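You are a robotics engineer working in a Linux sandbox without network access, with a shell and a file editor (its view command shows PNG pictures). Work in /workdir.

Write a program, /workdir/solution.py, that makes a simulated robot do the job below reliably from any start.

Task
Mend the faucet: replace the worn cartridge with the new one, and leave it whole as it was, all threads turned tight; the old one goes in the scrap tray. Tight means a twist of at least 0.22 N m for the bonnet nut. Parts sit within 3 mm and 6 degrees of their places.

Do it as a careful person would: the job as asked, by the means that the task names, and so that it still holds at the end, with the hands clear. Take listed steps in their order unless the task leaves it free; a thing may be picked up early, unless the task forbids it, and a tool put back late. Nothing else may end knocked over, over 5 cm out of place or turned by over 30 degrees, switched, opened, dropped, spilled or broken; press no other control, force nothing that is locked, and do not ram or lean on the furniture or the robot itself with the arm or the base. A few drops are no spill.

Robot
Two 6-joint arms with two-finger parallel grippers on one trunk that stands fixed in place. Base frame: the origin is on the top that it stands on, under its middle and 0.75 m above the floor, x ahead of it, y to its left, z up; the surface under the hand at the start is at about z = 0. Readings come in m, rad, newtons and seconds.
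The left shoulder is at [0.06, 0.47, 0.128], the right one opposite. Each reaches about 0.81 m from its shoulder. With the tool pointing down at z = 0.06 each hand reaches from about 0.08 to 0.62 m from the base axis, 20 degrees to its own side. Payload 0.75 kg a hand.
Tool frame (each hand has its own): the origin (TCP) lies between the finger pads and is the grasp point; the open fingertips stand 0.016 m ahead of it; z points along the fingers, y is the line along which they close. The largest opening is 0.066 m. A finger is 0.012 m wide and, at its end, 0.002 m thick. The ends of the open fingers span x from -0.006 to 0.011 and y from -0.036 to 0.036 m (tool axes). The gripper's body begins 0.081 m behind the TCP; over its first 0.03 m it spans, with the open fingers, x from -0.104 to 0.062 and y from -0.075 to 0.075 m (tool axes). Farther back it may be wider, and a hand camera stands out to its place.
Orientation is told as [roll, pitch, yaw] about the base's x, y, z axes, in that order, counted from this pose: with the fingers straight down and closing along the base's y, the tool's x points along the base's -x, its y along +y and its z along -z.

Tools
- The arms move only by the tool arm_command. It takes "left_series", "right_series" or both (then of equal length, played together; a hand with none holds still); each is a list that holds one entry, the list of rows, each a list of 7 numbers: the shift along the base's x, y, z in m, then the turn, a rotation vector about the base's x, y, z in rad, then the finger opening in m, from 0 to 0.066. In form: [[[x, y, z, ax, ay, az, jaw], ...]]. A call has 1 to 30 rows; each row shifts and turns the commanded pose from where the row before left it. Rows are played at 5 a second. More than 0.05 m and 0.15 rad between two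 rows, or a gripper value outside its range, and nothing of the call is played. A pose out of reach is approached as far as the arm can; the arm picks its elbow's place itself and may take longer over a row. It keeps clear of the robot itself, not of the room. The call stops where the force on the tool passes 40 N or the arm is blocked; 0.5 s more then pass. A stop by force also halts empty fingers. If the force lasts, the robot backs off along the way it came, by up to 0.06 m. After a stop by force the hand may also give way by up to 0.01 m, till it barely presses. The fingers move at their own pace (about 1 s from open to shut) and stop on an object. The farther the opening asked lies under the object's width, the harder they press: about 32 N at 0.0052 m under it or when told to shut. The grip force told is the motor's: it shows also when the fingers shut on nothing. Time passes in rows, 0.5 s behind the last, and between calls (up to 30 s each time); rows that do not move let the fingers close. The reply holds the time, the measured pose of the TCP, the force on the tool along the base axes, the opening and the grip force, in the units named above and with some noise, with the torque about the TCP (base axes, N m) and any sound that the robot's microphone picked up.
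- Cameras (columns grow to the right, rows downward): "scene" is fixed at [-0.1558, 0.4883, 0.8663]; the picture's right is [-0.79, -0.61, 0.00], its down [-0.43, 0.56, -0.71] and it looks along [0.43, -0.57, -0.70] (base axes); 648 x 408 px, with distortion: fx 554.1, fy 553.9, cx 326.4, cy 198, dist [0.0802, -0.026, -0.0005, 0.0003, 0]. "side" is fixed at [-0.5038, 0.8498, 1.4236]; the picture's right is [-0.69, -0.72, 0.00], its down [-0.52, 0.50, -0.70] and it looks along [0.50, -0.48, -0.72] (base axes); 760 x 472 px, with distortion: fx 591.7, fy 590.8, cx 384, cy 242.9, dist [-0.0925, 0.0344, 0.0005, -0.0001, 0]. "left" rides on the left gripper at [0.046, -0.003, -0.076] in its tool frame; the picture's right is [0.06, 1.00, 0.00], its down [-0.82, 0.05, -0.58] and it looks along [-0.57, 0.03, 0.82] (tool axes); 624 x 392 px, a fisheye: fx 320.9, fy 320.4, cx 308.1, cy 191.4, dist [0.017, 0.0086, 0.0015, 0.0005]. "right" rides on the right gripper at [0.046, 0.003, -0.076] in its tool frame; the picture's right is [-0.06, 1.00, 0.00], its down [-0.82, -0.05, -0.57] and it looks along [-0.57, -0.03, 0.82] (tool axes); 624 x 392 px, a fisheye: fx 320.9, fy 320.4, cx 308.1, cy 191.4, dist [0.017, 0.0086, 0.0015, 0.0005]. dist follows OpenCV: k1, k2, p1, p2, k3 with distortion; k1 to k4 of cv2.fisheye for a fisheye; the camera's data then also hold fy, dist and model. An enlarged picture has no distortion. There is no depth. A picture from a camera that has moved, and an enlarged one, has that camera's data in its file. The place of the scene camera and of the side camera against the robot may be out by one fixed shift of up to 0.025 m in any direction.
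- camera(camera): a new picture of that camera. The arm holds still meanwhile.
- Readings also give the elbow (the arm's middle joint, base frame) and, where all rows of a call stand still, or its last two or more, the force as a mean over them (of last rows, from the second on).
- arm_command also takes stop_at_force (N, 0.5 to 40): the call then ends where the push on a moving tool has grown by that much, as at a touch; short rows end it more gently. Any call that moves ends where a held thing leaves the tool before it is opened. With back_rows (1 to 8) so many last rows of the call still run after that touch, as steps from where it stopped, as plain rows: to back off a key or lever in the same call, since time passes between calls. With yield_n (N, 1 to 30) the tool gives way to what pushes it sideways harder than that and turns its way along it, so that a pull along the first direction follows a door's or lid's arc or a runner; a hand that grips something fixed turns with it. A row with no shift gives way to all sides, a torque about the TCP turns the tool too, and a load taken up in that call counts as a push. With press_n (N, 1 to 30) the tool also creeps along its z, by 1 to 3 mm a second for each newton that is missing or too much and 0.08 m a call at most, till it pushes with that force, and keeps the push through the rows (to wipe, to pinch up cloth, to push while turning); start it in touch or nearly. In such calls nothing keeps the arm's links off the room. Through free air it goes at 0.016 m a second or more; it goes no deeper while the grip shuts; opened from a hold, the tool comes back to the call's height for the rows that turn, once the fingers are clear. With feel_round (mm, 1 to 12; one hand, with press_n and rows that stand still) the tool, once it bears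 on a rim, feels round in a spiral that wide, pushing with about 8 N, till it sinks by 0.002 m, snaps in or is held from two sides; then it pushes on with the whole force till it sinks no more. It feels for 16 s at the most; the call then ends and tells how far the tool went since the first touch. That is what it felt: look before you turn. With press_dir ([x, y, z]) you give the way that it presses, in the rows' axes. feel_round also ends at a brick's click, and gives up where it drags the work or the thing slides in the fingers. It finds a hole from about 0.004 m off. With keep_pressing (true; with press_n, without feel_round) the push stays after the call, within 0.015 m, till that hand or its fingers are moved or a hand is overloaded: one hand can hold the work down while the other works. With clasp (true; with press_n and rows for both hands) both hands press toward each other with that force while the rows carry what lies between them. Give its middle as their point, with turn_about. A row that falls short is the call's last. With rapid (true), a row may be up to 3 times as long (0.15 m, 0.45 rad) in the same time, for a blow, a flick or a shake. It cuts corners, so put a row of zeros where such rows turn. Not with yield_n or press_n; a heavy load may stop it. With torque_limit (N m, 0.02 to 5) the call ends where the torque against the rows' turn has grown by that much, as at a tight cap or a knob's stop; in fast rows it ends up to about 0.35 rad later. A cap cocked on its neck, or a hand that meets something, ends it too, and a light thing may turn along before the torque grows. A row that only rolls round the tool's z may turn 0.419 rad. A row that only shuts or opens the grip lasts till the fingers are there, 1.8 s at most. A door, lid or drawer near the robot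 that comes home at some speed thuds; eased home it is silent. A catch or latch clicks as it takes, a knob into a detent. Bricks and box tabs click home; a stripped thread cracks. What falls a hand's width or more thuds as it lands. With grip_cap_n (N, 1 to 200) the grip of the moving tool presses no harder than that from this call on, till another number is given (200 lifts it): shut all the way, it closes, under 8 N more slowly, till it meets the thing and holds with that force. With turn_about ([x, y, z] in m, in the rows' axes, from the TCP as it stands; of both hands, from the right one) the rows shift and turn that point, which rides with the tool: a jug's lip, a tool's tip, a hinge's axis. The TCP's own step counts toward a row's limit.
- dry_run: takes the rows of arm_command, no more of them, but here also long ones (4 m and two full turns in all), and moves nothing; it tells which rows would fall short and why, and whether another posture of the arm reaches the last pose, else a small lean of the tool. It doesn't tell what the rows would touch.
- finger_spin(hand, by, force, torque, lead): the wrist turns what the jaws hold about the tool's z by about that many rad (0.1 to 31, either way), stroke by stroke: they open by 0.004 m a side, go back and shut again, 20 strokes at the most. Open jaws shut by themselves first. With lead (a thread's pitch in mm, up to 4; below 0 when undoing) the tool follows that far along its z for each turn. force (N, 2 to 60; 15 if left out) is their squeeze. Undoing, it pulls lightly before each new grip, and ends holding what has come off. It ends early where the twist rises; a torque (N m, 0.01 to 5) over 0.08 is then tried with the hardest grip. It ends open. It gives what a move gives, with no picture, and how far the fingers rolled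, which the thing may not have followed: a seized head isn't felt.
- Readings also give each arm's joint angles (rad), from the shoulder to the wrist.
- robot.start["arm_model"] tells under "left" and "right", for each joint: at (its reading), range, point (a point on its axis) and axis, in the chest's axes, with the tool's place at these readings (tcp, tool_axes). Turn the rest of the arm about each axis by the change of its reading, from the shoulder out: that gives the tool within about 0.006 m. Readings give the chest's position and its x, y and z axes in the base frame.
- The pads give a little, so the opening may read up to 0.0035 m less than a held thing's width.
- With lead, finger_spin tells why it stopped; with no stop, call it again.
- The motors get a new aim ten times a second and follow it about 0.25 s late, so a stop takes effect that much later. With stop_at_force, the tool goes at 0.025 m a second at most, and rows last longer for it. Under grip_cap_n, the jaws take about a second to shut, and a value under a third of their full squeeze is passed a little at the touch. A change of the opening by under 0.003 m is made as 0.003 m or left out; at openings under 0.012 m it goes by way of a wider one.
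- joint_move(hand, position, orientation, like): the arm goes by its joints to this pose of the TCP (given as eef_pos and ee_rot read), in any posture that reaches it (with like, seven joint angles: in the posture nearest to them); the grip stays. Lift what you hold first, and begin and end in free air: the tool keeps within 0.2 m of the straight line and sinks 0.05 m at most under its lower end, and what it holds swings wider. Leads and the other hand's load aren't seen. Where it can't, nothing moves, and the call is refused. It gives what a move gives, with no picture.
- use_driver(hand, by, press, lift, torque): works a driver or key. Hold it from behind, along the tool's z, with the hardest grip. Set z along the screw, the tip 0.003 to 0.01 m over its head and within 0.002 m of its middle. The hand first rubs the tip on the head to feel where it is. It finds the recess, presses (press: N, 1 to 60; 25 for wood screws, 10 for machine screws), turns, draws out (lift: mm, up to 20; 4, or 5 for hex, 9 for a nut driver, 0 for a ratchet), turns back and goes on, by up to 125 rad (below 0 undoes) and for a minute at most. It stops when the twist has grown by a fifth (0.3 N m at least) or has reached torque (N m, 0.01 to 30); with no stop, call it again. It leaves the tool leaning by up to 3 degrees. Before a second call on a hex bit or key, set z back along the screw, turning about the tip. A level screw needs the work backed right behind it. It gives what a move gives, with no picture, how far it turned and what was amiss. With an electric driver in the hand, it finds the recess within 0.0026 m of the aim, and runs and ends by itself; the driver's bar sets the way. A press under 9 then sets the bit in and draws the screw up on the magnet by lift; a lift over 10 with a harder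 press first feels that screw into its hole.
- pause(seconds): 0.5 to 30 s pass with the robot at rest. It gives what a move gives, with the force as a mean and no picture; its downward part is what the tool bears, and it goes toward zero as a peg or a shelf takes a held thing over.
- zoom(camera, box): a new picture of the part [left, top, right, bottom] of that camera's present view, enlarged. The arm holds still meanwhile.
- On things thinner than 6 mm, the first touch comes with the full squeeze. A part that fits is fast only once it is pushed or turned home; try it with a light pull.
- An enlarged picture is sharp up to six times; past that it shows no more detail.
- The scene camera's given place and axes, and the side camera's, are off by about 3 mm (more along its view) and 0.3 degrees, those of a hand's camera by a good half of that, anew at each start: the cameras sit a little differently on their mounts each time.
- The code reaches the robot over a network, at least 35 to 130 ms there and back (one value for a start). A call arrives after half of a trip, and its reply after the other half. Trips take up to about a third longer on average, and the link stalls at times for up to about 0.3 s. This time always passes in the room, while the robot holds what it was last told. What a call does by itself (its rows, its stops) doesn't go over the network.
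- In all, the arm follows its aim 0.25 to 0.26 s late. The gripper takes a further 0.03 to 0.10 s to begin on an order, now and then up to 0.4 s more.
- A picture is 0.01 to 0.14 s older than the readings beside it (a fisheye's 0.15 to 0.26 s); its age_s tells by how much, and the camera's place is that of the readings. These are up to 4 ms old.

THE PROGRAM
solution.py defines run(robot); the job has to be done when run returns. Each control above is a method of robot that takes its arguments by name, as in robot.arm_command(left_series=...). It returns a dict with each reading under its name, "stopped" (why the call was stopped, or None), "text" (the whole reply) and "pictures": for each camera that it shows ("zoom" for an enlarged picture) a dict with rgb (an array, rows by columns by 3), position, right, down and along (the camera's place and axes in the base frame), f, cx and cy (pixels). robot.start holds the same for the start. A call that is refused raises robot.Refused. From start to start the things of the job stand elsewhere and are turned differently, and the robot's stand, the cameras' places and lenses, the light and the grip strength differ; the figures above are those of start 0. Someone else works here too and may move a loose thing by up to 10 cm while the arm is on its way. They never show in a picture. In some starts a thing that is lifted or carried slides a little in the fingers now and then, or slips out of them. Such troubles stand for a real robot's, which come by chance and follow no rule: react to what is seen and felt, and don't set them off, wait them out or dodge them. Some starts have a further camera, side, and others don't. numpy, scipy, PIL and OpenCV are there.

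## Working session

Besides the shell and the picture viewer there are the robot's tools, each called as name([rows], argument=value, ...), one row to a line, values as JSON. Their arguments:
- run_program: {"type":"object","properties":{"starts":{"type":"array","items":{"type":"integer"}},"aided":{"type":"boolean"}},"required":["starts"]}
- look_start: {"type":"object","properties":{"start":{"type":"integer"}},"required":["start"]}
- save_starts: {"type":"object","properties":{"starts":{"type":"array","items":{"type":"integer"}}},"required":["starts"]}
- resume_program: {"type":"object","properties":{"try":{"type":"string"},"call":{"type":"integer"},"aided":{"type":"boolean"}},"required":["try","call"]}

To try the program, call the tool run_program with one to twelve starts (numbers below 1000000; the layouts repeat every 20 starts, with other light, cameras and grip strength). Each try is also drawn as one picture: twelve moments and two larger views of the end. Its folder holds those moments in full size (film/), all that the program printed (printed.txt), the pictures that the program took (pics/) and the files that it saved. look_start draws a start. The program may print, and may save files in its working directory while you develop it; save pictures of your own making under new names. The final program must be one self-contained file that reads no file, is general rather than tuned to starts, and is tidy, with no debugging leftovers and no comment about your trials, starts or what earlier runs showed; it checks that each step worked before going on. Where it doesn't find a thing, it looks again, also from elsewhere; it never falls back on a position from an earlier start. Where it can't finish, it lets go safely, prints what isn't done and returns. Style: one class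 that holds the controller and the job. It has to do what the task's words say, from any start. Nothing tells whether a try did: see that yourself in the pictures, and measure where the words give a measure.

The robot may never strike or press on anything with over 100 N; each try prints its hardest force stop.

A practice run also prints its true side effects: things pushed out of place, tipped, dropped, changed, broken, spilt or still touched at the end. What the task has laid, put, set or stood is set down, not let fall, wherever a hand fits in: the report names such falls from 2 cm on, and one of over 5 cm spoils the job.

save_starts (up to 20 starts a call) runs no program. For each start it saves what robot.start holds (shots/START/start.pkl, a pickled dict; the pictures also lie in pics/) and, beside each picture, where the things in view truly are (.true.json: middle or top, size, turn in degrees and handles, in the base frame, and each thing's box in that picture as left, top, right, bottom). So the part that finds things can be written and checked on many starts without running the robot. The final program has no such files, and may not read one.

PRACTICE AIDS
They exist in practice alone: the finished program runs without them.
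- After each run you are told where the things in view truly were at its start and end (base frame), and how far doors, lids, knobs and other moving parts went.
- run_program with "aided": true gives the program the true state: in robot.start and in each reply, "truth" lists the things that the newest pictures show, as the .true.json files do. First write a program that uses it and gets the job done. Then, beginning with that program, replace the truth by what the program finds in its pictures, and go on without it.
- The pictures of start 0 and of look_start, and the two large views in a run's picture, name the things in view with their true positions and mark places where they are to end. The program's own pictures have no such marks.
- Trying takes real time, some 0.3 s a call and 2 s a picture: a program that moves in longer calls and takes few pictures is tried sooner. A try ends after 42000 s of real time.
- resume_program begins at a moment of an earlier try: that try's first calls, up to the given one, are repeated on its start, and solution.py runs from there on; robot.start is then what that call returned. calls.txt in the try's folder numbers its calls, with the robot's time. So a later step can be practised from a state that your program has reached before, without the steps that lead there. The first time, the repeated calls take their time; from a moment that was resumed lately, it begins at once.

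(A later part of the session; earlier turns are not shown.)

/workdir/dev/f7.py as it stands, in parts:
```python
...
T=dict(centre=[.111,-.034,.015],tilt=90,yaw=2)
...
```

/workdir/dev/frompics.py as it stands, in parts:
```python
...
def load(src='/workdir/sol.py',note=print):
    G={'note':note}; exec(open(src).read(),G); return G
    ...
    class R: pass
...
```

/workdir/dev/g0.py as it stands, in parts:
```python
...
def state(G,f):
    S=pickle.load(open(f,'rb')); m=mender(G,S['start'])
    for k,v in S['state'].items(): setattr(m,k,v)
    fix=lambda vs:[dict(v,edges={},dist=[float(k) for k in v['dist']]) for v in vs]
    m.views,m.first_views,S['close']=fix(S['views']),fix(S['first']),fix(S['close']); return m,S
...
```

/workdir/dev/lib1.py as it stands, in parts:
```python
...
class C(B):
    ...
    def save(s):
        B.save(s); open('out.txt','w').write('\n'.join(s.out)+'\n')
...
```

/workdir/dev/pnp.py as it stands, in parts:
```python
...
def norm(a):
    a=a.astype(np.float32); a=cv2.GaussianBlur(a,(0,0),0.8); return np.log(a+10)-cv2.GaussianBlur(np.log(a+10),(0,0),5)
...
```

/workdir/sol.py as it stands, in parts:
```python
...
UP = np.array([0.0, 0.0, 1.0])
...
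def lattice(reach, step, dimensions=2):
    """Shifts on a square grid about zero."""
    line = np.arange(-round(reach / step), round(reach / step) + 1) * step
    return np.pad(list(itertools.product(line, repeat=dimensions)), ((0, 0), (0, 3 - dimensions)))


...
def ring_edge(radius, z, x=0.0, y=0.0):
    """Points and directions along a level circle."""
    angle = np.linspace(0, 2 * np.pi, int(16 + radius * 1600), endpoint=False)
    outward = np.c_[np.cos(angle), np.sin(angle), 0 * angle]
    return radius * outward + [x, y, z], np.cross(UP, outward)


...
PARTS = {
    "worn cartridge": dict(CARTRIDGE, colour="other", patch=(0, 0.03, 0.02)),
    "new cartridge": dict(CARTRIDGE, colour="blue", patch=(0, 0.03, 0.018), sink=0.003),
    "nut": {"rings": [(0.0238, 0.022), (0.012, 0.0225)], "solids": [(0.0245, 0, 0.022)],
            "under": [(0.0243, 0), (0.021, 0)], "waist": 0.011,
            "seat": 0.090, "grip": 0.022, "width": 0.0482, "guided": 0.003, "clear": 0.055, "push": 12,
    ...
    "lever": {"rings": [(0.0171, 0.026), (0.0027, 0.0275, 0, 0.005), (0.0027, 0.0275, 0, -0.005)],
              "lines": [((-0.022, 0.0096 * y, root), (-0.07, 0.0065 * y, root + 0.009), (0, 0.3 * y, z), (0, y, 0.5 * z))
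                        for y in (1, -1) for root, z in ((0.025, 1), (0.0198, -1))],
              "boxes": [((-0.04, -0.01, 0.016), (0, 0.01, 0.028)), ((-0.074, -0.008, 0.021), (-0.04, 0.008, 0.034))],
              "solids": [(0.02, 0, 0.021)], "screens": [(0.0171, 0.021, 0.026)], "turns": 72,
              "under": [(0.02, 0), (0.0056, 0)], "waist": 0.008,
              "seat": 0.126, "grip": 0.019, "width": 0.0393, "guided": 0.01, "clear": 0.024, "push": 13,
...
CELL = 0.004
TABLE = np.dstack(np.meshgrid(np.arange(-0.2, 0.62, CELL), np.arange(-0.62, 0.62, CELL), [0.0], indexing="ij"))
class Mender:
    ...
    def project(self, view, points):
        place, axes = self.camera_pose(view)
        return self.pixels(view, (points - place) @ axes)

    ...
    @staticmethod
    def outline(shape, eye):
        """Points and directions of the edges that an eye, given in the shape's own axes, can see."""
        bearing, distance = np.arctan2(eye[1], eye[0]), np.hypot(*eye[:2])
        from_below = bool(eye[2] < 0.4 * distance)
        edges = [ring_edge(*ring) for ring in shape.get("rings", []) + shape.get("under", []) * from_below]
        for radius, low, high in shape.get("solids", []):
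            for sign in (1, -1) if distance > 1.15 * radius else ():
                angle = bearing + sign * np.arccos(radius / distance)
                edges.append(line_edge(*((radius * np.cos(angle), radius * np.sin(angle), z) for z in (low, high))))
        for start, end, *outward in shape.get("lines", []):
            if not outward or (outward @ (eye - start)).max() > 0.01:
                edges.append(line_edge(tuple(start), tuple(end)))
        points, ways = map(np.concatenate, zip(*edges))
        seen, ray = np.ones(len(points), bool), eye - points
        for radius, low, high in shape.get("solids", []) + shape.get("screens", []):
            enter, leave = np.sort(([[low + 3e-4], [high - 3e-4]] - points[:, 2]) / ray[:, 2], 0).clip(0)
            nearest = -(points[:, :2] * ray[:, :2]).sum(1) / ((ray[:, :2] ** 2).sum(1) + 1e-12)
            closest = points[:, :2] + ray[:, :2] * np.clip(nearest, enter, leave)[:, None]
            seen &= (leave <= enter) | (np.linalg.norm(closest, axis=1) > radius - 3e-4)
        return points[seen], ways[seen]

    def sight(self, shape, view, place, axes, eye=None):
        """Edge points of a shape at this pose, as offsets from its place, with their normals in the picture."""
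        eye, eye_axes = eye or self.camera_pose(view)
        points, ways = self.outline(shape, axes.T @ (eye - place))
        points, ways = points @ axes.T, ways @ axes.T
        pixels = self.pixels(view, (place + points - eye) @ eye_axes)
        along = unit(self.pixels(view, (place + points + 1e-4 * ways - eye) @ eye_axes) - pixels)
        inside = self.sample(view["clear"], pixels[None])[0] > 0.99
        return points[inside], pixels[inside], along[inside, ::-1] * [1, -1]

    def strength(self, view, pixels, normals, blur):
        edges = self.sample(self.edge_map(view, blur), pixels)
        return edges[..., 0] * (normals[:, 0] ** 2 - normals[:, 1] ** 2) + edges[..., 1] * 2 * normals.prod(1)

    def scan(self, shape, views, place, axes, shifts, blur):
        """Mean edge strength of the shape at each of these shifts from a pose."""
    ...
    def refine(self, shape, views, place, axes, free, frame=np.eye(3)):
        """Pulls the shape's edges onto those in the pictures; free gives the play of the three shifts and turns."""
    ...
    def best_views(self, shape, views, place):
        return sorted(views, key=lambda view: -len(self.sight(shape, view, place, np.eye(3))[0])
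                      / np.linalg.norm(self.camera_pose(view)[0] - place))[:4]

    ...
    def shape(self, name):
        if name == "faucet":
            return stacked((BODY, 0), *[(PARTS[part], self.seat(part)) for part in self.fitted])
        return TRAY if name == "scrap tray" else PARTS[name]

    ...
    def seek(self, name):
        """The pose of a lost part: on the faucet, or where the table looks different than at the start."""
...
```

```bash
cd /workdir && cat dev/g0.py dev/frompics.py dev/mkset.py dev/d10.py mk.sh final.sh; ls dev/cache; ls dev; ls runs | tail -5
```

```text
from frompics import *
import cv2,time
def state(G,f):
    S=pickle.load(open(f,'rb')); m=mender(G,S['start'])
    for k,v in S['state'].items(): setattr(m,k,v)
    fix=lambda vs:[dict(v,edges={},dist=[float(k) for k in v['dist']]) for v in vs]
    m.views,m.first_views,S['close']=fix(S['views']),fix(S['first']),fix(S['close']); return m,S
if __name__=='__main__':
    G=load(); globals().update({k:G[k] for k in 'PARTS TABLE CELL UP'.split()}); rows=[]
    for f in sys.argv[1:]:
        m,S=state(G,f); c=np.array(S['truth']['centre'])
        views=list(map(m.news,m.first_views,m.views)); pv=m.plan_view(views,[v['changed']*(1-m.colour(v,'blue')) for v in views],.02)
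        spots=m.patches(pv,.025)[:4]; print(f,c,spots[:,:2].tolist())
        i,j=((c-TABLE[0,0])[:2]/CELL).astype(int); pad=np.pad(pv,30)[i:i+60,j:j+60]; row=[np.dstack([cv2.resize(pad*255,(300,300),interpolation=0)]*3).astype(np.uint8)]
        for s in spots: cv2.circle(row[0],tuple((((s-c)[1::-1]/CELL+30.5)*5).astype(int).tolist()),4,(255,0,0),-1)
        for v in m.best_views(PARTS['lever'],views,c):
            x,y=m.project(v,c).astype(int); im=v['rgb'].copy(); ch=v['changed']; im=cv2.resize(np.pad(im,((60,60),(60,60),(0,0)))[y:y+120,x:x+120],(300,300),interpolation=cv2.INTER_CUBIC)
            ch=cv2.resize(np.pad(ch,60)[y:y+120,x:x+120],(300,300),interpolation=0); im[cv2.morphologyEx(ch,cv2.MORPH_GRADIENT,np.ones((2,2)))>0]=(0,255,255); row.append(im)
        rows.append(np.hstack(row))
    Image.fromarray(np.vstack(rows)).save('/tmp/a.png')
"""views of an unaided run, rebuilt from its pictures"""
import sys,pickle,json,glob,os; sys.path.insert(0,'/workdir')
import numpy as np
from PIL import Image
np.set_printoptions(precision=4,suppress=True,linewidth=200)
def load(src='/workdir/sol.py',note=print):
    G={'note':note}; exec(open(src).read(),G); return G
def names(run):
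    return sorted((os.path.basename(p)[:-4] for p in glob.glob(f'/workdir/runs/{run}/pics/*.png') if p.endswith(('left.png','right.png')) and not os.path.basename(p).startswith('000')),key=lambda n:int(n.split('_')[0]))
def mender(G,start):
    class R: pass
    r=R(); r.start=start; return G['Mender'](r)
def view(G,m,run,n):
    hand=n.split('_')[1]; j=json.load(open(f'/workdir/runs/{run}/pics/{n}.json')); Ro=G['Rotation']
    ax=lambda p:Ro.from_matrix(np.array([p[k] for k in('right','down','along')]).T).as_matrix()
    m.now=m.robot.start; p0,a0=m.reading(hand); s=m.robot.start['pictures'][hand]
    mount=(a0.T@(s['position']-p0),a0.T@ax(s))
    axes=ax(j)@mount[1].T; place=np.array(j['position'])-axes@mount[0]
    seed=[-G['SIDE'][hand]*m.bearing(hand,place)[0],.3,1.4,0,1.4,G['SIDE'][hand]*m.wrist(hand,place,axes)]
    return dict(hand=hand,rgb=np.array(Image.open(f'/workdir/runs/{run}/pics/{n}.png').convert('RGB')),angles=m.inverse(hand,place,axes,seed),mount=mount,focus=np.array([j['f'],j['fy']]),centre=np.array([j['cx'],j['cy']]),dist=[float(k) for k in j['dist']],edges={},clear=m.clear.get(hand),n=n)
"""test states: first survey after the first trouble with NAME, plus the close views after it"""
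from frompics import *
import re
G=load(note=lambda *a:0)
def build(run):
    out=open(f'/workdir/runs/{run}/out.txt').read().split('\n')
    L=pickle.load(open(f'/workdir/runs/{run}/log.pkl','rb'))
    m=mender(G,L[0][2]); cams=[i for i,(n,k,r) in enumerate(L) if n=='camera']
    def V(i):
        m.now=[r for n,k,r in L[:i] if 'left_eef_pos' in r][-1]; m.robot.camera=lambda camera:L[i][2]
        v=m.look(L[i][1]['camera']); v['i']=i; return v
    F=[V(i) for i in cams[:22]]; m.study(F); m.gauge(F); m.take_stock(F)
    # surveys = runs of 22 pictures made from survey
    sv=[int(out[j+1].split()[0]) for j,l in enumerate(out[:-1]) if '<survey' in l and 'stand_aside' not in l and ' cam ' in out[j+1]]
    S=[sv[k:k+22] for k in range(22,len(sv)-21,22)][:2]
    for n,ids in enumerate(S):
        m.fitted=['worn cartridge','nut','dome']; m.places['lever']=None
        views=[V(i) for i in ids]; m.take_stock(views)
        T=[t for nn,k,r in L[:ids[-1]+1] for t in r.get('truth',[]) if 'lever' in t['name']][-1]
        nxt=[i for i in cams if i>ids[-1]][:3]; close=[V(i) for i in nxt if i not in sv]
        for v in close: v['truth']=([t for t in L[v['i']][2].get('truth',[]) if 'lever' in t['name']]+[None])[0]
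        strip=lambda vs:[dict(v,edges={}) for v in vs]
        st={k:getattr(m,k) for k in('error','height_error','places','fitted','slack','room','clear','table_tone','now')}
        pickle.dump(dict(name='lever',truth=T,start=L[0][2],state=st,views=strip(views),first=strip(F),close=strip(close)),open(f'/workdir/dev/cache/L{run}_{n}.pkl','wb')); print(run,n,T,len(close),flush=True)
for run in sys.argv[1:]: build(run)
class End(BaseException): pass
class Dev(Mender):
    def put_away(s,h):
        name=s.held[h][0]
        if name in s.done:
            super().put_away(h); raise End()
        s.done.add(name); q=s.parking_spot(h,name)+[*s.rng.normal(0,.015,2),0]
        s.travel(h,np.r_[q[:2],.2],facing(0))
        s.move(h,np.r_[q[:2],.11],rot([s.rng.choice([-1,1])*s.rng.uniform(.5,.9)*0+SIDE[h]*-s.rng.uniform(.6,1.0),0,0])@facing(0))
        del s.held[h]; s.grip(h,PARTS[name]['width']+.004); s.grip(h,OPEN); note('DROP',name); s.lose(name,'dropped')
    def work(s):
        s.done=set(); s.rng=np.random.default_rng(int(abs(s.now['right_eef_pos'][0]*1e4+s.now['left_joint angles'][3]*1e6)))
        super().work()
# usage: bash mk.sh [extra.py] [replay tuple]
cat sol.py ${1:-/dev/null} dev/hook.py > solution.py; echo "REPLAY=${2:-None}" >> solution.py
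grep -vE '^\s*note\(' sol.py > solution.py
024_start0_0.pkl
024_start0_1.pkl
024_start0_2.pkl
024_start16_0.pkl
024_start16_1.pkl
024_start16_2.pkl
024_start3_0.pkl
024_start9_0.pkl
024_start9_1.pkl
024_start9_2.pkl
029_start74_0.pkl
029_start74_1.pkl
029_start74_2.pkl
029_start74_3.pkl
029_start74_4.pkl
029_start74_5.pkl
L029_start66_0.pkl
L029_start74_0.pkl
L029_start74_1.pkl
L029_start77_0.pkl
L029_start82_0.pkl
L029_start82_1.pkl
L029_start83_0.pkl
L030_start100_0.pkl
L030_start100_1.pkl
L034_start100_0.pkl
L034_start101_0.pkl
L034_start101_1.pkl
L034_start103_0.pkl
L034_start105_0.pkl
L034_start106_0.pkl
L034_start106_1.pkl
L034_start107_0.pkl
L034_start107_1.pkl
c1.py
c2.py
c3.py
c4.py
c5.py
c6.py
c7.py
c8.py
cache
cache.py
calib.py
d1.py
d10.py
d2.py
d3.py
d4.py
d5.py
d6.py
d7.py
d8.py
d9.py
e1.py
e10.py
e11.py
e2.py
e3.py
e4.py
e5.py
e6.py
e7.py
e8.py
e9.py
f1.py
f2.py
f3.py
f4.py
f5.py
f6.py
f7.py
fitk.py
fr.py
fr2.py
fr3.py
frompics.py
g0.py
holds.py
hook.py
kin.py
leaf.py
lib0.py
lib1.py
mkset.py
notes.sh
off.py
plot.py
pnp.py
press.py
pulls.py
rec.sh
replay.py
sc.py
sol_v1.py
sol_v2.py
sol_v3.py
sol_v4.py
sol_v5.py
sol_v6.py
t1.py
t10.py
t11.py
t12.py
t13.py
t14.py
t15.py
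t16.py
t17.py
t18.py
t19.py
t2.py
t20.py
t3.py
t4.py
t5.py
t6.py
t7.py
t8.py
t9.py
tmpl.png
yaws.py
034_start101
034_start103
034_start105
034_start106
034_start107
```

```bash
cd /workdir/dev && cat f7.py; cat > g1.py <<'E'
from g0 import *
G=load(note=lambda *a:0)
for f in sorted(glob.glob('cache/L*.pkl')):
    S=pickle.load(open(f,'rb')); T=S['truth']; print(f[6:-4],{k:v for k,v in T.items() if k!='box'}, len(S['close']))
E
python3 g1.py
```

```text
from frompics import *
run='030_start100'; G=load(note=lambda *a:0); start=pickle.load(open('/tmp/start100.pkl','rb'))
m=mender(G,start); N=names(run)
V=[view(G,m,run,n) for n in N[:22]]; m.study(V); m.gauge(V); m.take_stock(V)
m.fitted=['new cartridge','nut','dome']; del m.places['new cartridge']; m.places['worn cartridge']=(np.array([.37,-.298,.004]),0); m.places['lever']=None
T=dict(centre=[.111,-.034,.015],tilt=90,yaw=2)
for n,(a,b,cl) in enumerate(((801,846,'924_left 931_left 936_left'),(873,918,'1062_left 1067_left 1072_left'))):
    S=[view(G,m,run,x) for x in N if a<=int(x.split('_')[0])<=b]; m.take_stock(S); strip=lambda vs:[dict(v,edges={}) for v in vs]
    st={k:getattr(m,k) for k in('error','height_error','places','fitted','slack','room','clear','table_tone','now')}
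    pickle.dump(dict(name='lever',truth=T,start=start,state=st,views=strip(S),first=strip(V),close=[dict(view(G,m,run,x),truth=T) for x in cl.split()]),open(f'cache/L030_start100_{n}.pkl','wb'))
L029_start66_0 {'name': 'mixer lever', 'centre': [0.312, -0.253, 0.018], 'size': [0.04, 0.093, 0.036], 'yaw': -118.0, 'tilt': 0, 'foot_top_z': [0.0, 0.036]} 3
L029_start74_0 {'name': 'mixer lever', 'centre': [0.206, 0.064, 0.038], 'size': [0.04, 0.093, 0.036], 'yaw': -132.0, 'tilt': 47, 'foot_top_z': [-0.01, 0.087]} 0
L029_start74_1 {'name': 'mixer lever', 'centre': [0.206, 0.064, 0.038], 'size': [0.04, 0.093, 0.036], 'yaw': -132.0, 'tilt': 47, 'foot_top_z': [-0.01, 0.087]} 3
L029_start77_0 {'name': 'mixer lever', 'centre': [0.471, 0.042, 0.014], 'size': [0.04, 0.093, 0.036], 'yaw': -156.0, 'tilt': 175, 'foot_top_z': [-0.008, 0.036]} 3
L029_start82_0 {'name': 'mixer lever', 'centre': [0.082, 0.05, 0.014], 'size': [0.04, 0.093, 0.036], 'yaw': 161.0, 'tilt': 175, 'foot_top_z': [-0.008, 0.036]} 3
L029_start82_1 {'name': 'mixer lever', 'centre': [0.145, -0.178, 0.018], 'size': [0.04, 0.093, 0.036], 'yaw': 3.0, 'tilt': 0, 'foot_top_z': [0.0, 0.036]} 3
L029_start83_0 {'name': 'mixer lever', 'centre': [0.348, -0.092, 0.014], 'size': [0.04, 0.093, 0.036], 'yaw': -87.0, 'tilt': 175, 'foot_top_z': [-0.008, 0.036]} 3
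L030_start100_0 {'centre': [0.111, -0.034, 0.015], 'tilt': 90, 'yaw': 2} 3
L030_start100_1 {'centre': [0.111, -0.034, 0.015], 'tilt': 90, 'yaw': 2} 3
L034_start100_0 {'name': 'mixer lever', 'centre': [0.189, 0.201, 0.018], 'size': [0.04, 0.093, 0.036], 'yaw': 173.0, 'tilt': 0, 'foot_top_z': [0.0, 0.036]} 3
L034_start101_0 {'name': 'mixer lever', 'centre': [0.194, -0.175, 0.015], 'size': [0.04, 0.093, 0.036], 'yaw': 19.0, 'tilt': 90, 'foot_top_z': [-0.012, 0.043]} 3
L034_start101_1 {'name': 'mixer lever', 'centre': [0.194, -0.175, 0.015], 'size': [0.04, 0.093, 0.036], 'yaw': 19.0, 'tilt': 90, 'foot_top_z': [-0.012, 0.043]} 3
L034_start103_0 {'name': 'mixer lever', 'centre': [0.017, 0.122, 0.014], 'size': [0.04, 0.093, 0.036], 'yaw': 81.0, 'tilt': 175, 'foot_top_z': [-0.008, 0.036]} 3
L034_start105_0 {'name': 'mixer lever', 'centre': [0.173, -0.002, 0.025], 'size': [0.04, 0.093, 0.036], 'yaw': 152.0, 'tilt': 10, 'foot_top_z': [-0.002, 0.051]} 3
L034_start106_0 {'name': 'mixer lever', 'centre': [0.166, -0.156, 0.015], 'size': [0.04, 0.093, 0.036], 'yaw': 123.0, 'tilt': 90, 'foot_top_z': [-0.012, 0.043]} 3
L034_start106_1 {'name': 'mixer lever', 'centre': [0.166, -0.155, 0.015], 'size': [0.04, 0.093, 0.036], 'yaw': 123.0, 'tilt': 90, 'foot_top_z': [-0.012, 0.043]} 3
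L034_start107_0 {'name': 'mixer lever', 'centre': [0.008, -0.169, 0.015], 'size': [0.04, 0.093, 0.036], 'yaw': 54.0, 'tilt': 90, 'foot_top_z': [-0.012, 0.043]} 2
L034_start107_1 {'name': 'mixer lever', 'centre': [0.006, -0.167, 0.015], 'size': [0.04, 0.093, 0.036], 'yaw': 53.0, 'tilt': 90, 'foot_top_z': [-0.012, 0.043]} 3
```

```bash
cd /workdir/dev && python3 g0.py cache/L030_start100_0.pkl cache/L034_start101_0.pkl cache/L034_start106_0.pkl cache/L034_start107_0.pkl cache/L029_start74_0.pkl
```

```text
cache/L030_start100_0.pkl [ 0.111 -0.034  0.015] [[0.3680000000000005, -0.2959999999999997], [0.1360000000000003, -0.02799999999999947], [0.30000000000000043, 0.1480000000000007], [0.3840000000000005, -0.1719999999999996]]
cache/L034_start101_0.pkl [ 0.194 -0.175  0.015] [[0.21200000000000035, -0.1679999999999996], [0.2720000000000004, -0.2959999999999997], [0.12800000000000028, 0.09600000000000064], [0.08800000000000024, -0.14799999999999958]]
cache/L034_start106_0.pkl [ 0.166 -0.156  0.015] [[0.17600000000000032, -0.1759999999999996], [0.2720000000000004, -0.0679999999999995], [0.33200000000000046, -0.12799999999999956]]
cache/L034_start107_0.pkl [ 0.008 -0.169  0.015] [[0.0360000000000002, -0.15199999999999958], [0.24400000000000038, -0.03999999999999948], [0.17600000000000032, 5.551115123125783e-16], [0.12800000000000028, 0.08800000000000063]]
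cache/L029_start74_0.pkl [0.206 0.064 0.038] [[0.22800000000000037, 0.06400000000000061], [0.33600000000000046, 0.008000000000000562], [0.0400000000000002, 0.556000000000001], [0.2600000000000004, -0.0679999999999995]]
```

View /tmp/a.png

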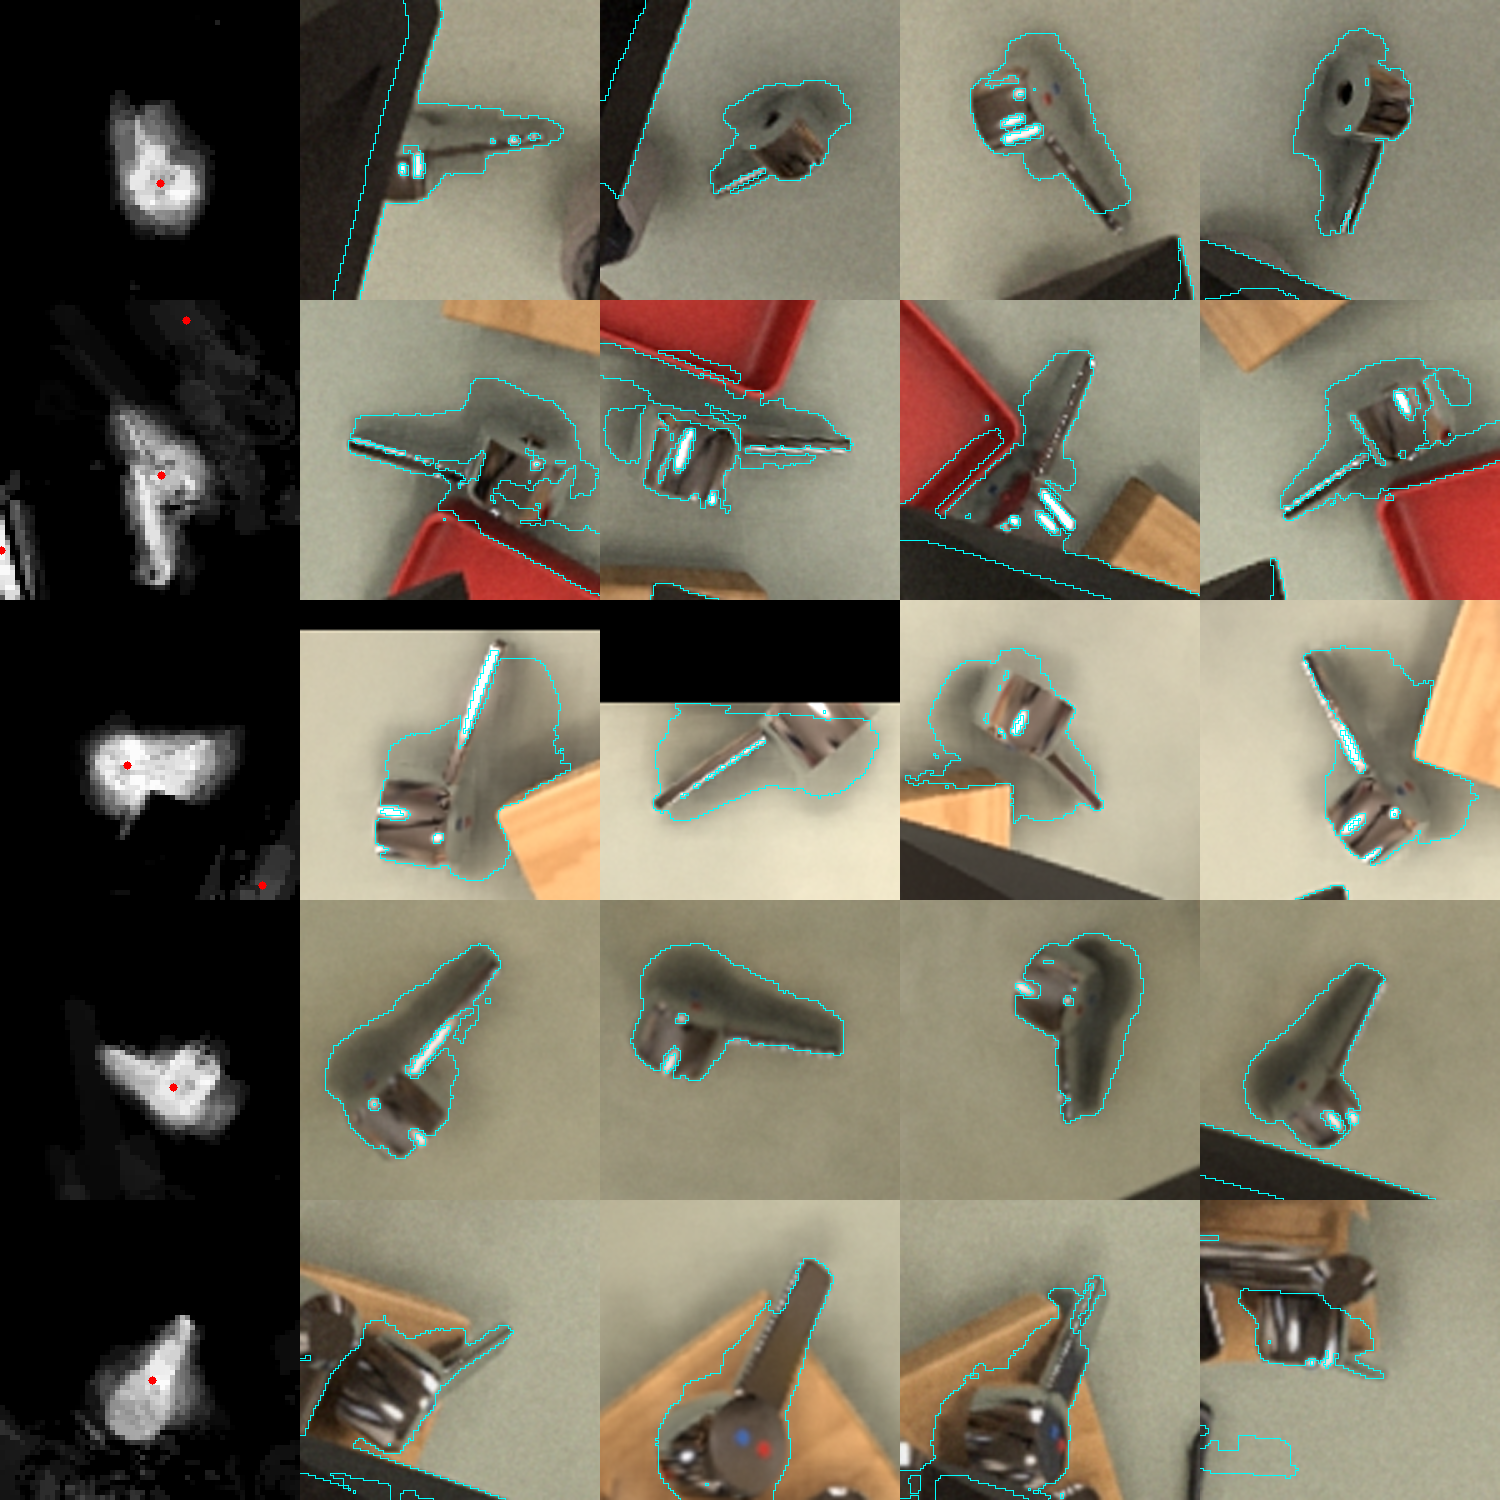

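```bash
cd /workdir/dev && cat > g2.py <<'E'
"""seek on the cached states; usage: g2.py src pattern..."""
from g0 import *
from multiprocessing import Pool
src=sys.argv[1]
def one(f):
    cv2.setNumThreads(1)
    log=[]; G=load(src,note=lambda *a:log.append(a)); m,S=state(G,f); name=S['name']; T=S['truth']; P=G['PARTS'][name]
    t=time.process_time()
    try: p,R=m.seek(name)
    except RuntimeError as e: return f'{f[6:-4]} {e} '+str([(l[-2],l[-1]) for l in log])
    top=max(z for *_,z in P['solids'])
    c=p+R@([-0.026,0,0.018] if name=='lever' else [0,0,{'dome':.0165}.get(name,top/2)])
    tilt=np.degrees(np.arccos(R[2,2].clip(-1,1)))
    d=(c-T['centre'])*1000
    return f"{f[6:-4]:18s} {name[:6]} {'ok ' if np.linalg.norm(d)<7 and abs(tilt-T['tilt'])<12 else 'BAD'} d {d.round(0)} tilt {tilt:.0f}/{T['tilt']} x_z {R[2,0]:.2f} yaw {np.degrees(np.arctan2(R[1,0],R[0,0])):.0f}/{T['yaw']} {time.process_time()-t:.0f}s "+' '.join(f'{l[-2]:.0f}:{l[-1]:.2f}' for l in log if l[0]=='spot')
if __name__=='__main__':
    F=sorted(f for p in sys.argv[2:] for f in glob.glob(f'cache/{p}*.pkl'))
    with Pool(2) as p:
        for r in p.imap(one,F): print(r,flush=True)
E
export OMP_NUM_THREADS=1 OPENBLAS_NUM_THREADS=1; time python3 g2.py ../sol.py L
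```

```text
L029_start66_0     lever ok  d [-3. -4. -0.] tilt 0/0 x_z -0.00 yaw -29/-118.0 33s 0:0.42 38:0.30 2:0.38 149:0.00 93:0.16 94:0.15
L029_start74_0     lever BAD d [10.  1. -0.] tilt 47/47 x_z 0.59 yaw -22/-132.0 48s 87:0.19 105:0.13 122:0.09 47:0.35 87:0.12 57:0.09 54:0.16 56:0.17 155:0.17
L029_start74_1     lever BAD d [ 9.  1. -1.] tilt 44/47 x_z 0.57 yaw -23/-132.0 37s 151:0.21 105:0.18 134:0.16 44:0.29 93:0.18 121:0.18 96:0.17
L029_start77_0     lever BAD d [-7. -4. -5.] tilt 174/175 x_z -0.10 yaw 112/-156.0 38s 174:0.39 115:0.09 61:0.10 95:0.12 138:0.17 109:0.16 129:0.13
L029_start82_0     lever ok  d [ 2. -0. -3.] tilt 175/175 x_z -0.09 yaw 70/161.0 33s 175:0.36 124:0.13 56:0.15 131:0.17 60:0.20 134:0.11
L029_start82_1     lever ok  d [ 2.  1. -1.] tilt 0/0 x_z 0.01 yaw 93/3.0 43s 0:0.46 134:0.10 38:0.13 128:0.14 133:0.15 50:0.23 50:0.22 131:0.21
L029_start83_0     lever BAD d [-11.   2.  -2.] tilt 174/175 x_z -0.11 yaw -177/-87.0 41s 174:0.42 104:0.12 106:0.09 104:0.12 86:0.11 28:0.18 29:0.18 89:0.17
L030_start100_0    lever ok  d [ 1. -2. -1.] tilt 89/90 x_z 0.14 yaw 3/2 37s 89:0.28 74:0.13 100:0.16 104:0.12 120:0.18 131:0.16 66:0.19
L030_start100_1    lever BAD d [ 0. -5. -5.] tilt 91/90 x_z 0.10 yaw 2/2 37s 91:0.26 87:0.00 106:0.16 105:0.12 62:0.18 87:0.18 120:0.17
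L034_start100_0    lever ok  d [-2. -1.  0.] tilt 1/0 x_z -0.02 yaw -97/173.0 37s 1:0.45 28:0.13 121:0.09 56:0.11 62:0.19 122:0.19 120:0.18
L034_start101_0    lever BAD d [ 55. -18.  -3.] tilt 98/90 x_z -0.07 yaw -167/19.0 32s 98:0.25 99:0.24 130:0.10 126:0.17 123:0.14 150:0.17
L034_start101_1    lever BAD d [145. -48.  11.] tilt 108/90 x_z -0.39 yaw 92/19.0 33s 108:0.34 56:0.30 117:0.24 133:0.13 130:0.17 150:0.18
L034_start103_0    lever BAD d [-11.   1.  -3.] tilt 175/175 x_z -0.09 yaw -10/81.0 43s 175:0.43 101:0.12 106:0.21 101:0.18 105:0.21 136:0.19 133:0.14 105:0.15
L034_start105_0    lever ok  d [-2. -3. -1.] tilt 9/10 x_z -0.16 yaw -117/152.0 37s 9:0.43 57:0.11 56:0.11 76:0.10 45:0.17 48:0.18 50:0.18
L034_start106_0    lever BAD d [-15.  37.  12.] tilt 104/90 x_z -0.66 yaw -87/123.0 44s 104:0.23 116:0.06 71:0.11 94:0.09 99:0.13 149:0.00 92:0.16 97:0.14
L034_start106_1    lever BAD d [-13.  27.  24.] tilt 95/90 x_z -0.90 yaw -82/123.0 43s 95:0.22 151:0.11 145:0.05 107:0.15 95:0.15 157:0.00 91:0.15 94:0.15
L034_start107_0    lever BAD d [ 31. -25.   4.] tilt 70/90 x_z -0.20 yaw 54/54.0 44s 70:0.24 64:0.08 125:0.10 62:0.10 133:0.15 129:0.15 129:0.18 54:0.22
L034_start107_1    lever BAD d [25. -4. 13.] tilt 105/90 x_z -0.46 yaw 52/53.0 45s 105:0.24 62:0.09 130:0.10 62:0.09 133:0.15 132:0.23 129:0.18 126:0.19
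real	6m4.403s
user	11m44.064s
sys	0m1.715s
```

```bash
cd /workdir/dev && cat > g3.py <<'E'
"""on-side levers: edge profile at the true pose"""
from g0 import *
G=load(note=lambda *a:0); globals().update({k:G[k] for k in 'PARTS TABLE CELL UP Rotation lattice rot hull Mender'.split()})
P=PARTS['lever']; rows=[]
for f in 'L030_start100_0 L034_start101_0 L034_start106_0 L034_start107_0'.split():
    m,S=state(G,f'cache/{f}.pkl'); T=S['truth']; c=np.array(T['centre'])
    V=m.best_views(P,m.views,c); fits=[]
    for s in (90,-90):
        R=Rotation.from_euler('xyz',[s,-10,T['yaw']],degrees=True).as_matrix(); p=c-R@[-.026,0,.018]
        sh=lattice(.012,.002,3); sh=sh[abs(sh[:,2])<.005]; sc=m.scan(P,V,p,R,sh,1); fits.append((*m.refine(P,V,p+sh[sc.argmax()],R,[.002]*3+[.02]*3),s))
    p,R,score,s=max(fits,key=lambda f:f[2]); print(f,s,[round(x[2],2) for x in fits],p,(p+R@[-.026,0,.018]-c)*1000,R[2])
    row=[]
    for v in V+S['close'][:1]:
        pts,px,n=m.sight(P,v,p,R); st=m.strength(v,px[None],n,.7)[0]
        x,y=m.project(v,c).astype(int); k=3 if v is not S['close'][0] else 2; h=180//k
        im=cv2.resize(np.pad(v['rgb'],((200,200),(200,200),(0,0)))[y+200-h:y+200+h,x+200-h:x+200+h],None,fx=k,fy=k,interpolation=cv2.INTER_CUBIC)
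        for q,a in zip(px,st): cv2.circle(im,tuple(((q-[x-h,y-h]+.5)*k).astype(int).tolist()),1,(0,255,0) if a>.3 else (255,255,0) if a>.1 else (255,0,0),-1)
        row.append(im if im.shape[:2]==(360,360) else np.zeros((360,360,3),np.uint8))
    rows.append(np.hstack(row))
Image.fromarray(np.vstack(rows)).save('/tmp/a.png')
E
python3 g3.py
```

```text
L030_start100_0 90 [np.float64(0.29), np.float64(0.09)] [ 0.1375 -0.017   0.0176] [ 1.5631 -2.0355 -1.4057] [0.1577 0.9875 0.003 ]
L034_start101_0 90 [np.float64(0.21), np.float64(0.08)] [ 0.2144 -0.149   0.0179] [ 2.3372  0.436  -1.2536] [0.1653 0.9862 0.0087]
L034_start106_0 90 [np.float64(0.16), np.float64(0.11)] [ 0.1347 -0.1431  0.0154] [-2.5216  0.7744 -4.336 ] [ 0.1764  0.9843 -0.0065]
L034_start107_0 90 [np.float64(0.19), np.float64(0.14)] [ 0.0193 -0.1294  0.0237] [10.5195  8.3359  4.1564] [ 0.1618  0.9866 -0.0191]
```

View /tmp/a.png

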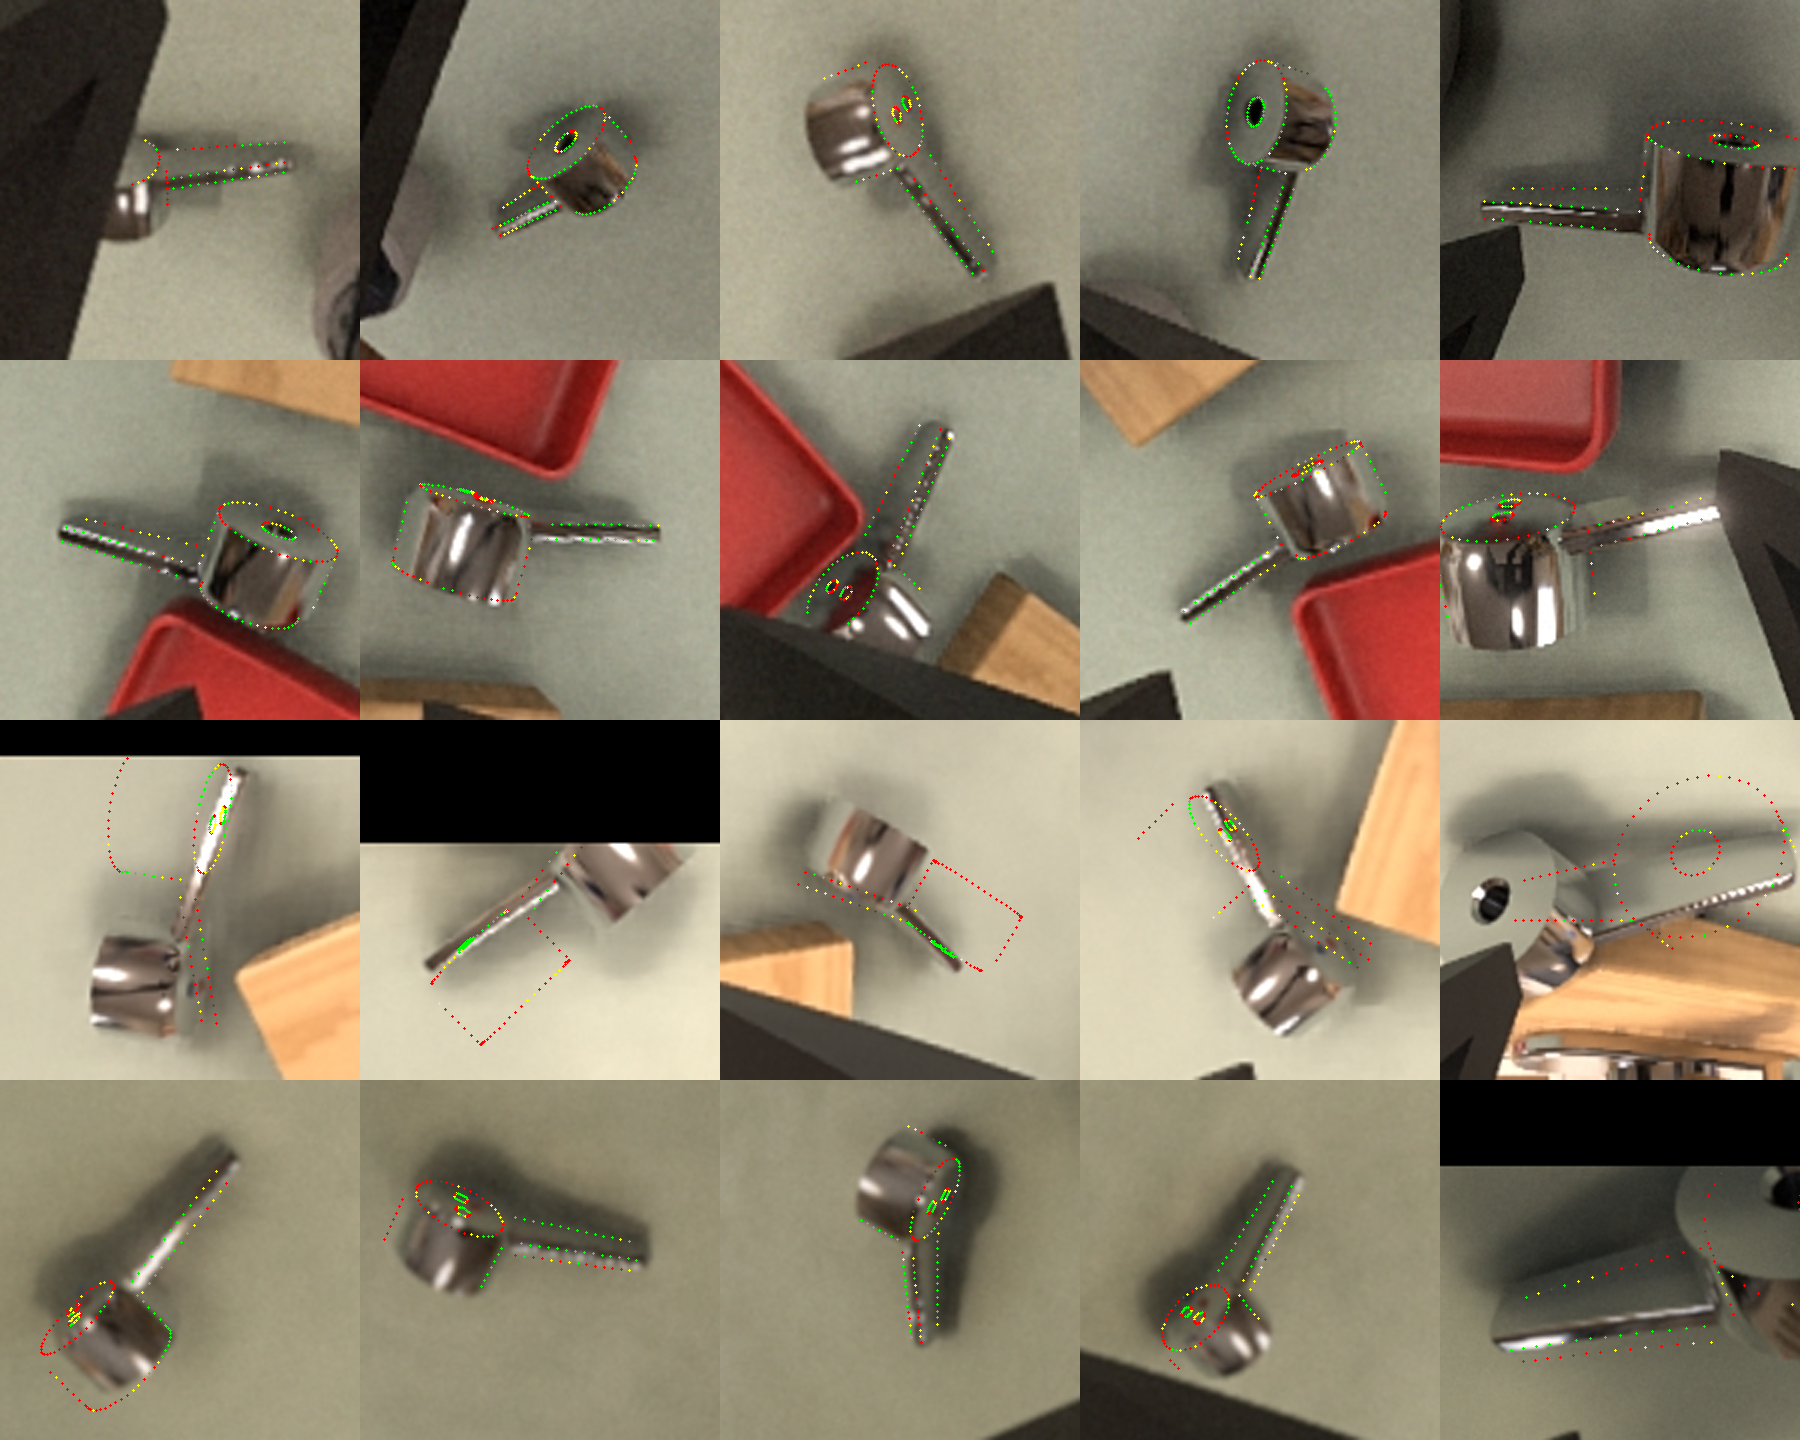

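```bash
cd /workdir && cp sol.py dev/sol_v7.py && python3 - <<'E'
s=open('sol.py').read()
def rep(a,b):
    global s
    assert s.count(a)==1,(a,s.count(a)); s=s.replace(a,b)
rep('''    def outline(shape, eye):
        """Points and directions of the edges that an eye, given in the shape's own axes, can see."""
        bearing, distance = np.arctan2(eye[1], eye[0]), np.hypot(*eye[:2])
        from_below = bool(eye[2] < 0.4 * distance)
        edges = [ring_edge(*ring) for ring in shape.get("rings", []) + shape.get("under", []) * from_below]
        for radius, low, high in shape.get("solids", []):
            for sign in (1, -1) if distance > 1.15 * radius else ():
''','''    def outline(shape, eye, up):
        """Points and directions of the edges that an eye can see; eye and up are given in the shape's own axes.

        Chrome that lies on its side mirrors the table, and shows the edges of its upper face alone.
        """
        bearing, distance = np.arctan2(eye[1], eye[0]), np.hypot(*eye[:2])
        from_below, lying = bool(eye[2] < 0.4 * distance), "lying" in shape and abs(up[1]) > 0.85
        rings = shape["lying"] if lying else shape.get("rings", []) + shape.get("under", []) * from_below
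        edges = [ring_edge(*ring) for ring in rings]
        for radius, low, high in shape.get("solids", []):
            for sign in (1, -1) if distance > 1.15 * radius and not lying else ():
''')
rep('''        seen, ray = np.ones(len(points), bool), eye - points
''','''        seen, ray = (points[:, 1] * up[1] > 0.005) | (not lying), eye - points
''')
rep('self.outline(shape, axes.T @ (eye - place))','self.outline(shape, axes.T @ (eye - place), axes[2])')
rep('''              "lines": [((-0.022, 0.0096 * y, root), (-0.07, 0.0065 * y, root + 0.009), (0, 0.3 * y, z), (0, y, 0.5 * z))
                        for y in (1, -1) for root, z in ((0.025, 1), (0.0198, -1))],
''','''              "lines": [((-0.022, 0.0096 * y, root), (-0.07, 0.0065 * y, root + 0.009), (0, 0.3 * y, z), (0, y, z / 2))
                        for y in (1, -1) for root, z in ((0.025, 1), (0.0198, -1))],
''')
rep('''"under": [(0.02, 0), (0.0056, 0)], "waist": 0.008,''','''"under": [(0.02, 0), (0.0056, 0)], "lying": [(0.02, 0), (0.02, 0.021)], "waist": 0.008,''')
open('sol.py','w').write(s)
E
cd dev && python3 - <<'E'
s=open('g3.py').read()
s=s.replace("for s in (90,-90):","for s,fl in ((90,0),(-90,0),(90,180),(-90,180)):").replace("T['yaw']]","T['yaw']+fl]").replace("[round(x[2],2) for x in fits]","[round(float(x[2]),2) for x in fits]")
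open('g3.py','w').write(s)
E
python3 g3.py
```

```text
L030_start100_0 90 [0.32, 0.15, 0.07, 0.07] [ 0.1374 -0.017   0.0186] [ 1.4777 -2.0688 -0.6497] [0.1675 0.9859 0.0038]
L034_start101_0 -90 [0.17, 0.15, 0.05, 0.2] [ 0.1768 -0.1779  0.016 ] [ 12.8706 -11.4754  -3.6661] [ 0.1788 -0.9839 -0.0029]
L034_start106_0 -90 [0.1, 0.09, 0.12, 0.22] [ 0.1646 -0.1921  0.0167] [-0.1706 -4.8617 -2.7976] [ 0.1733 -0.9849  0.0028]
L034_start107_0 90 [0.22, 0.17, 0.11, 0.13] [ 0.0165 -0.1323  0.0163] [ 8.2751  5.3609 -3.1457] [0.1746 0.9846 0.0035]
```

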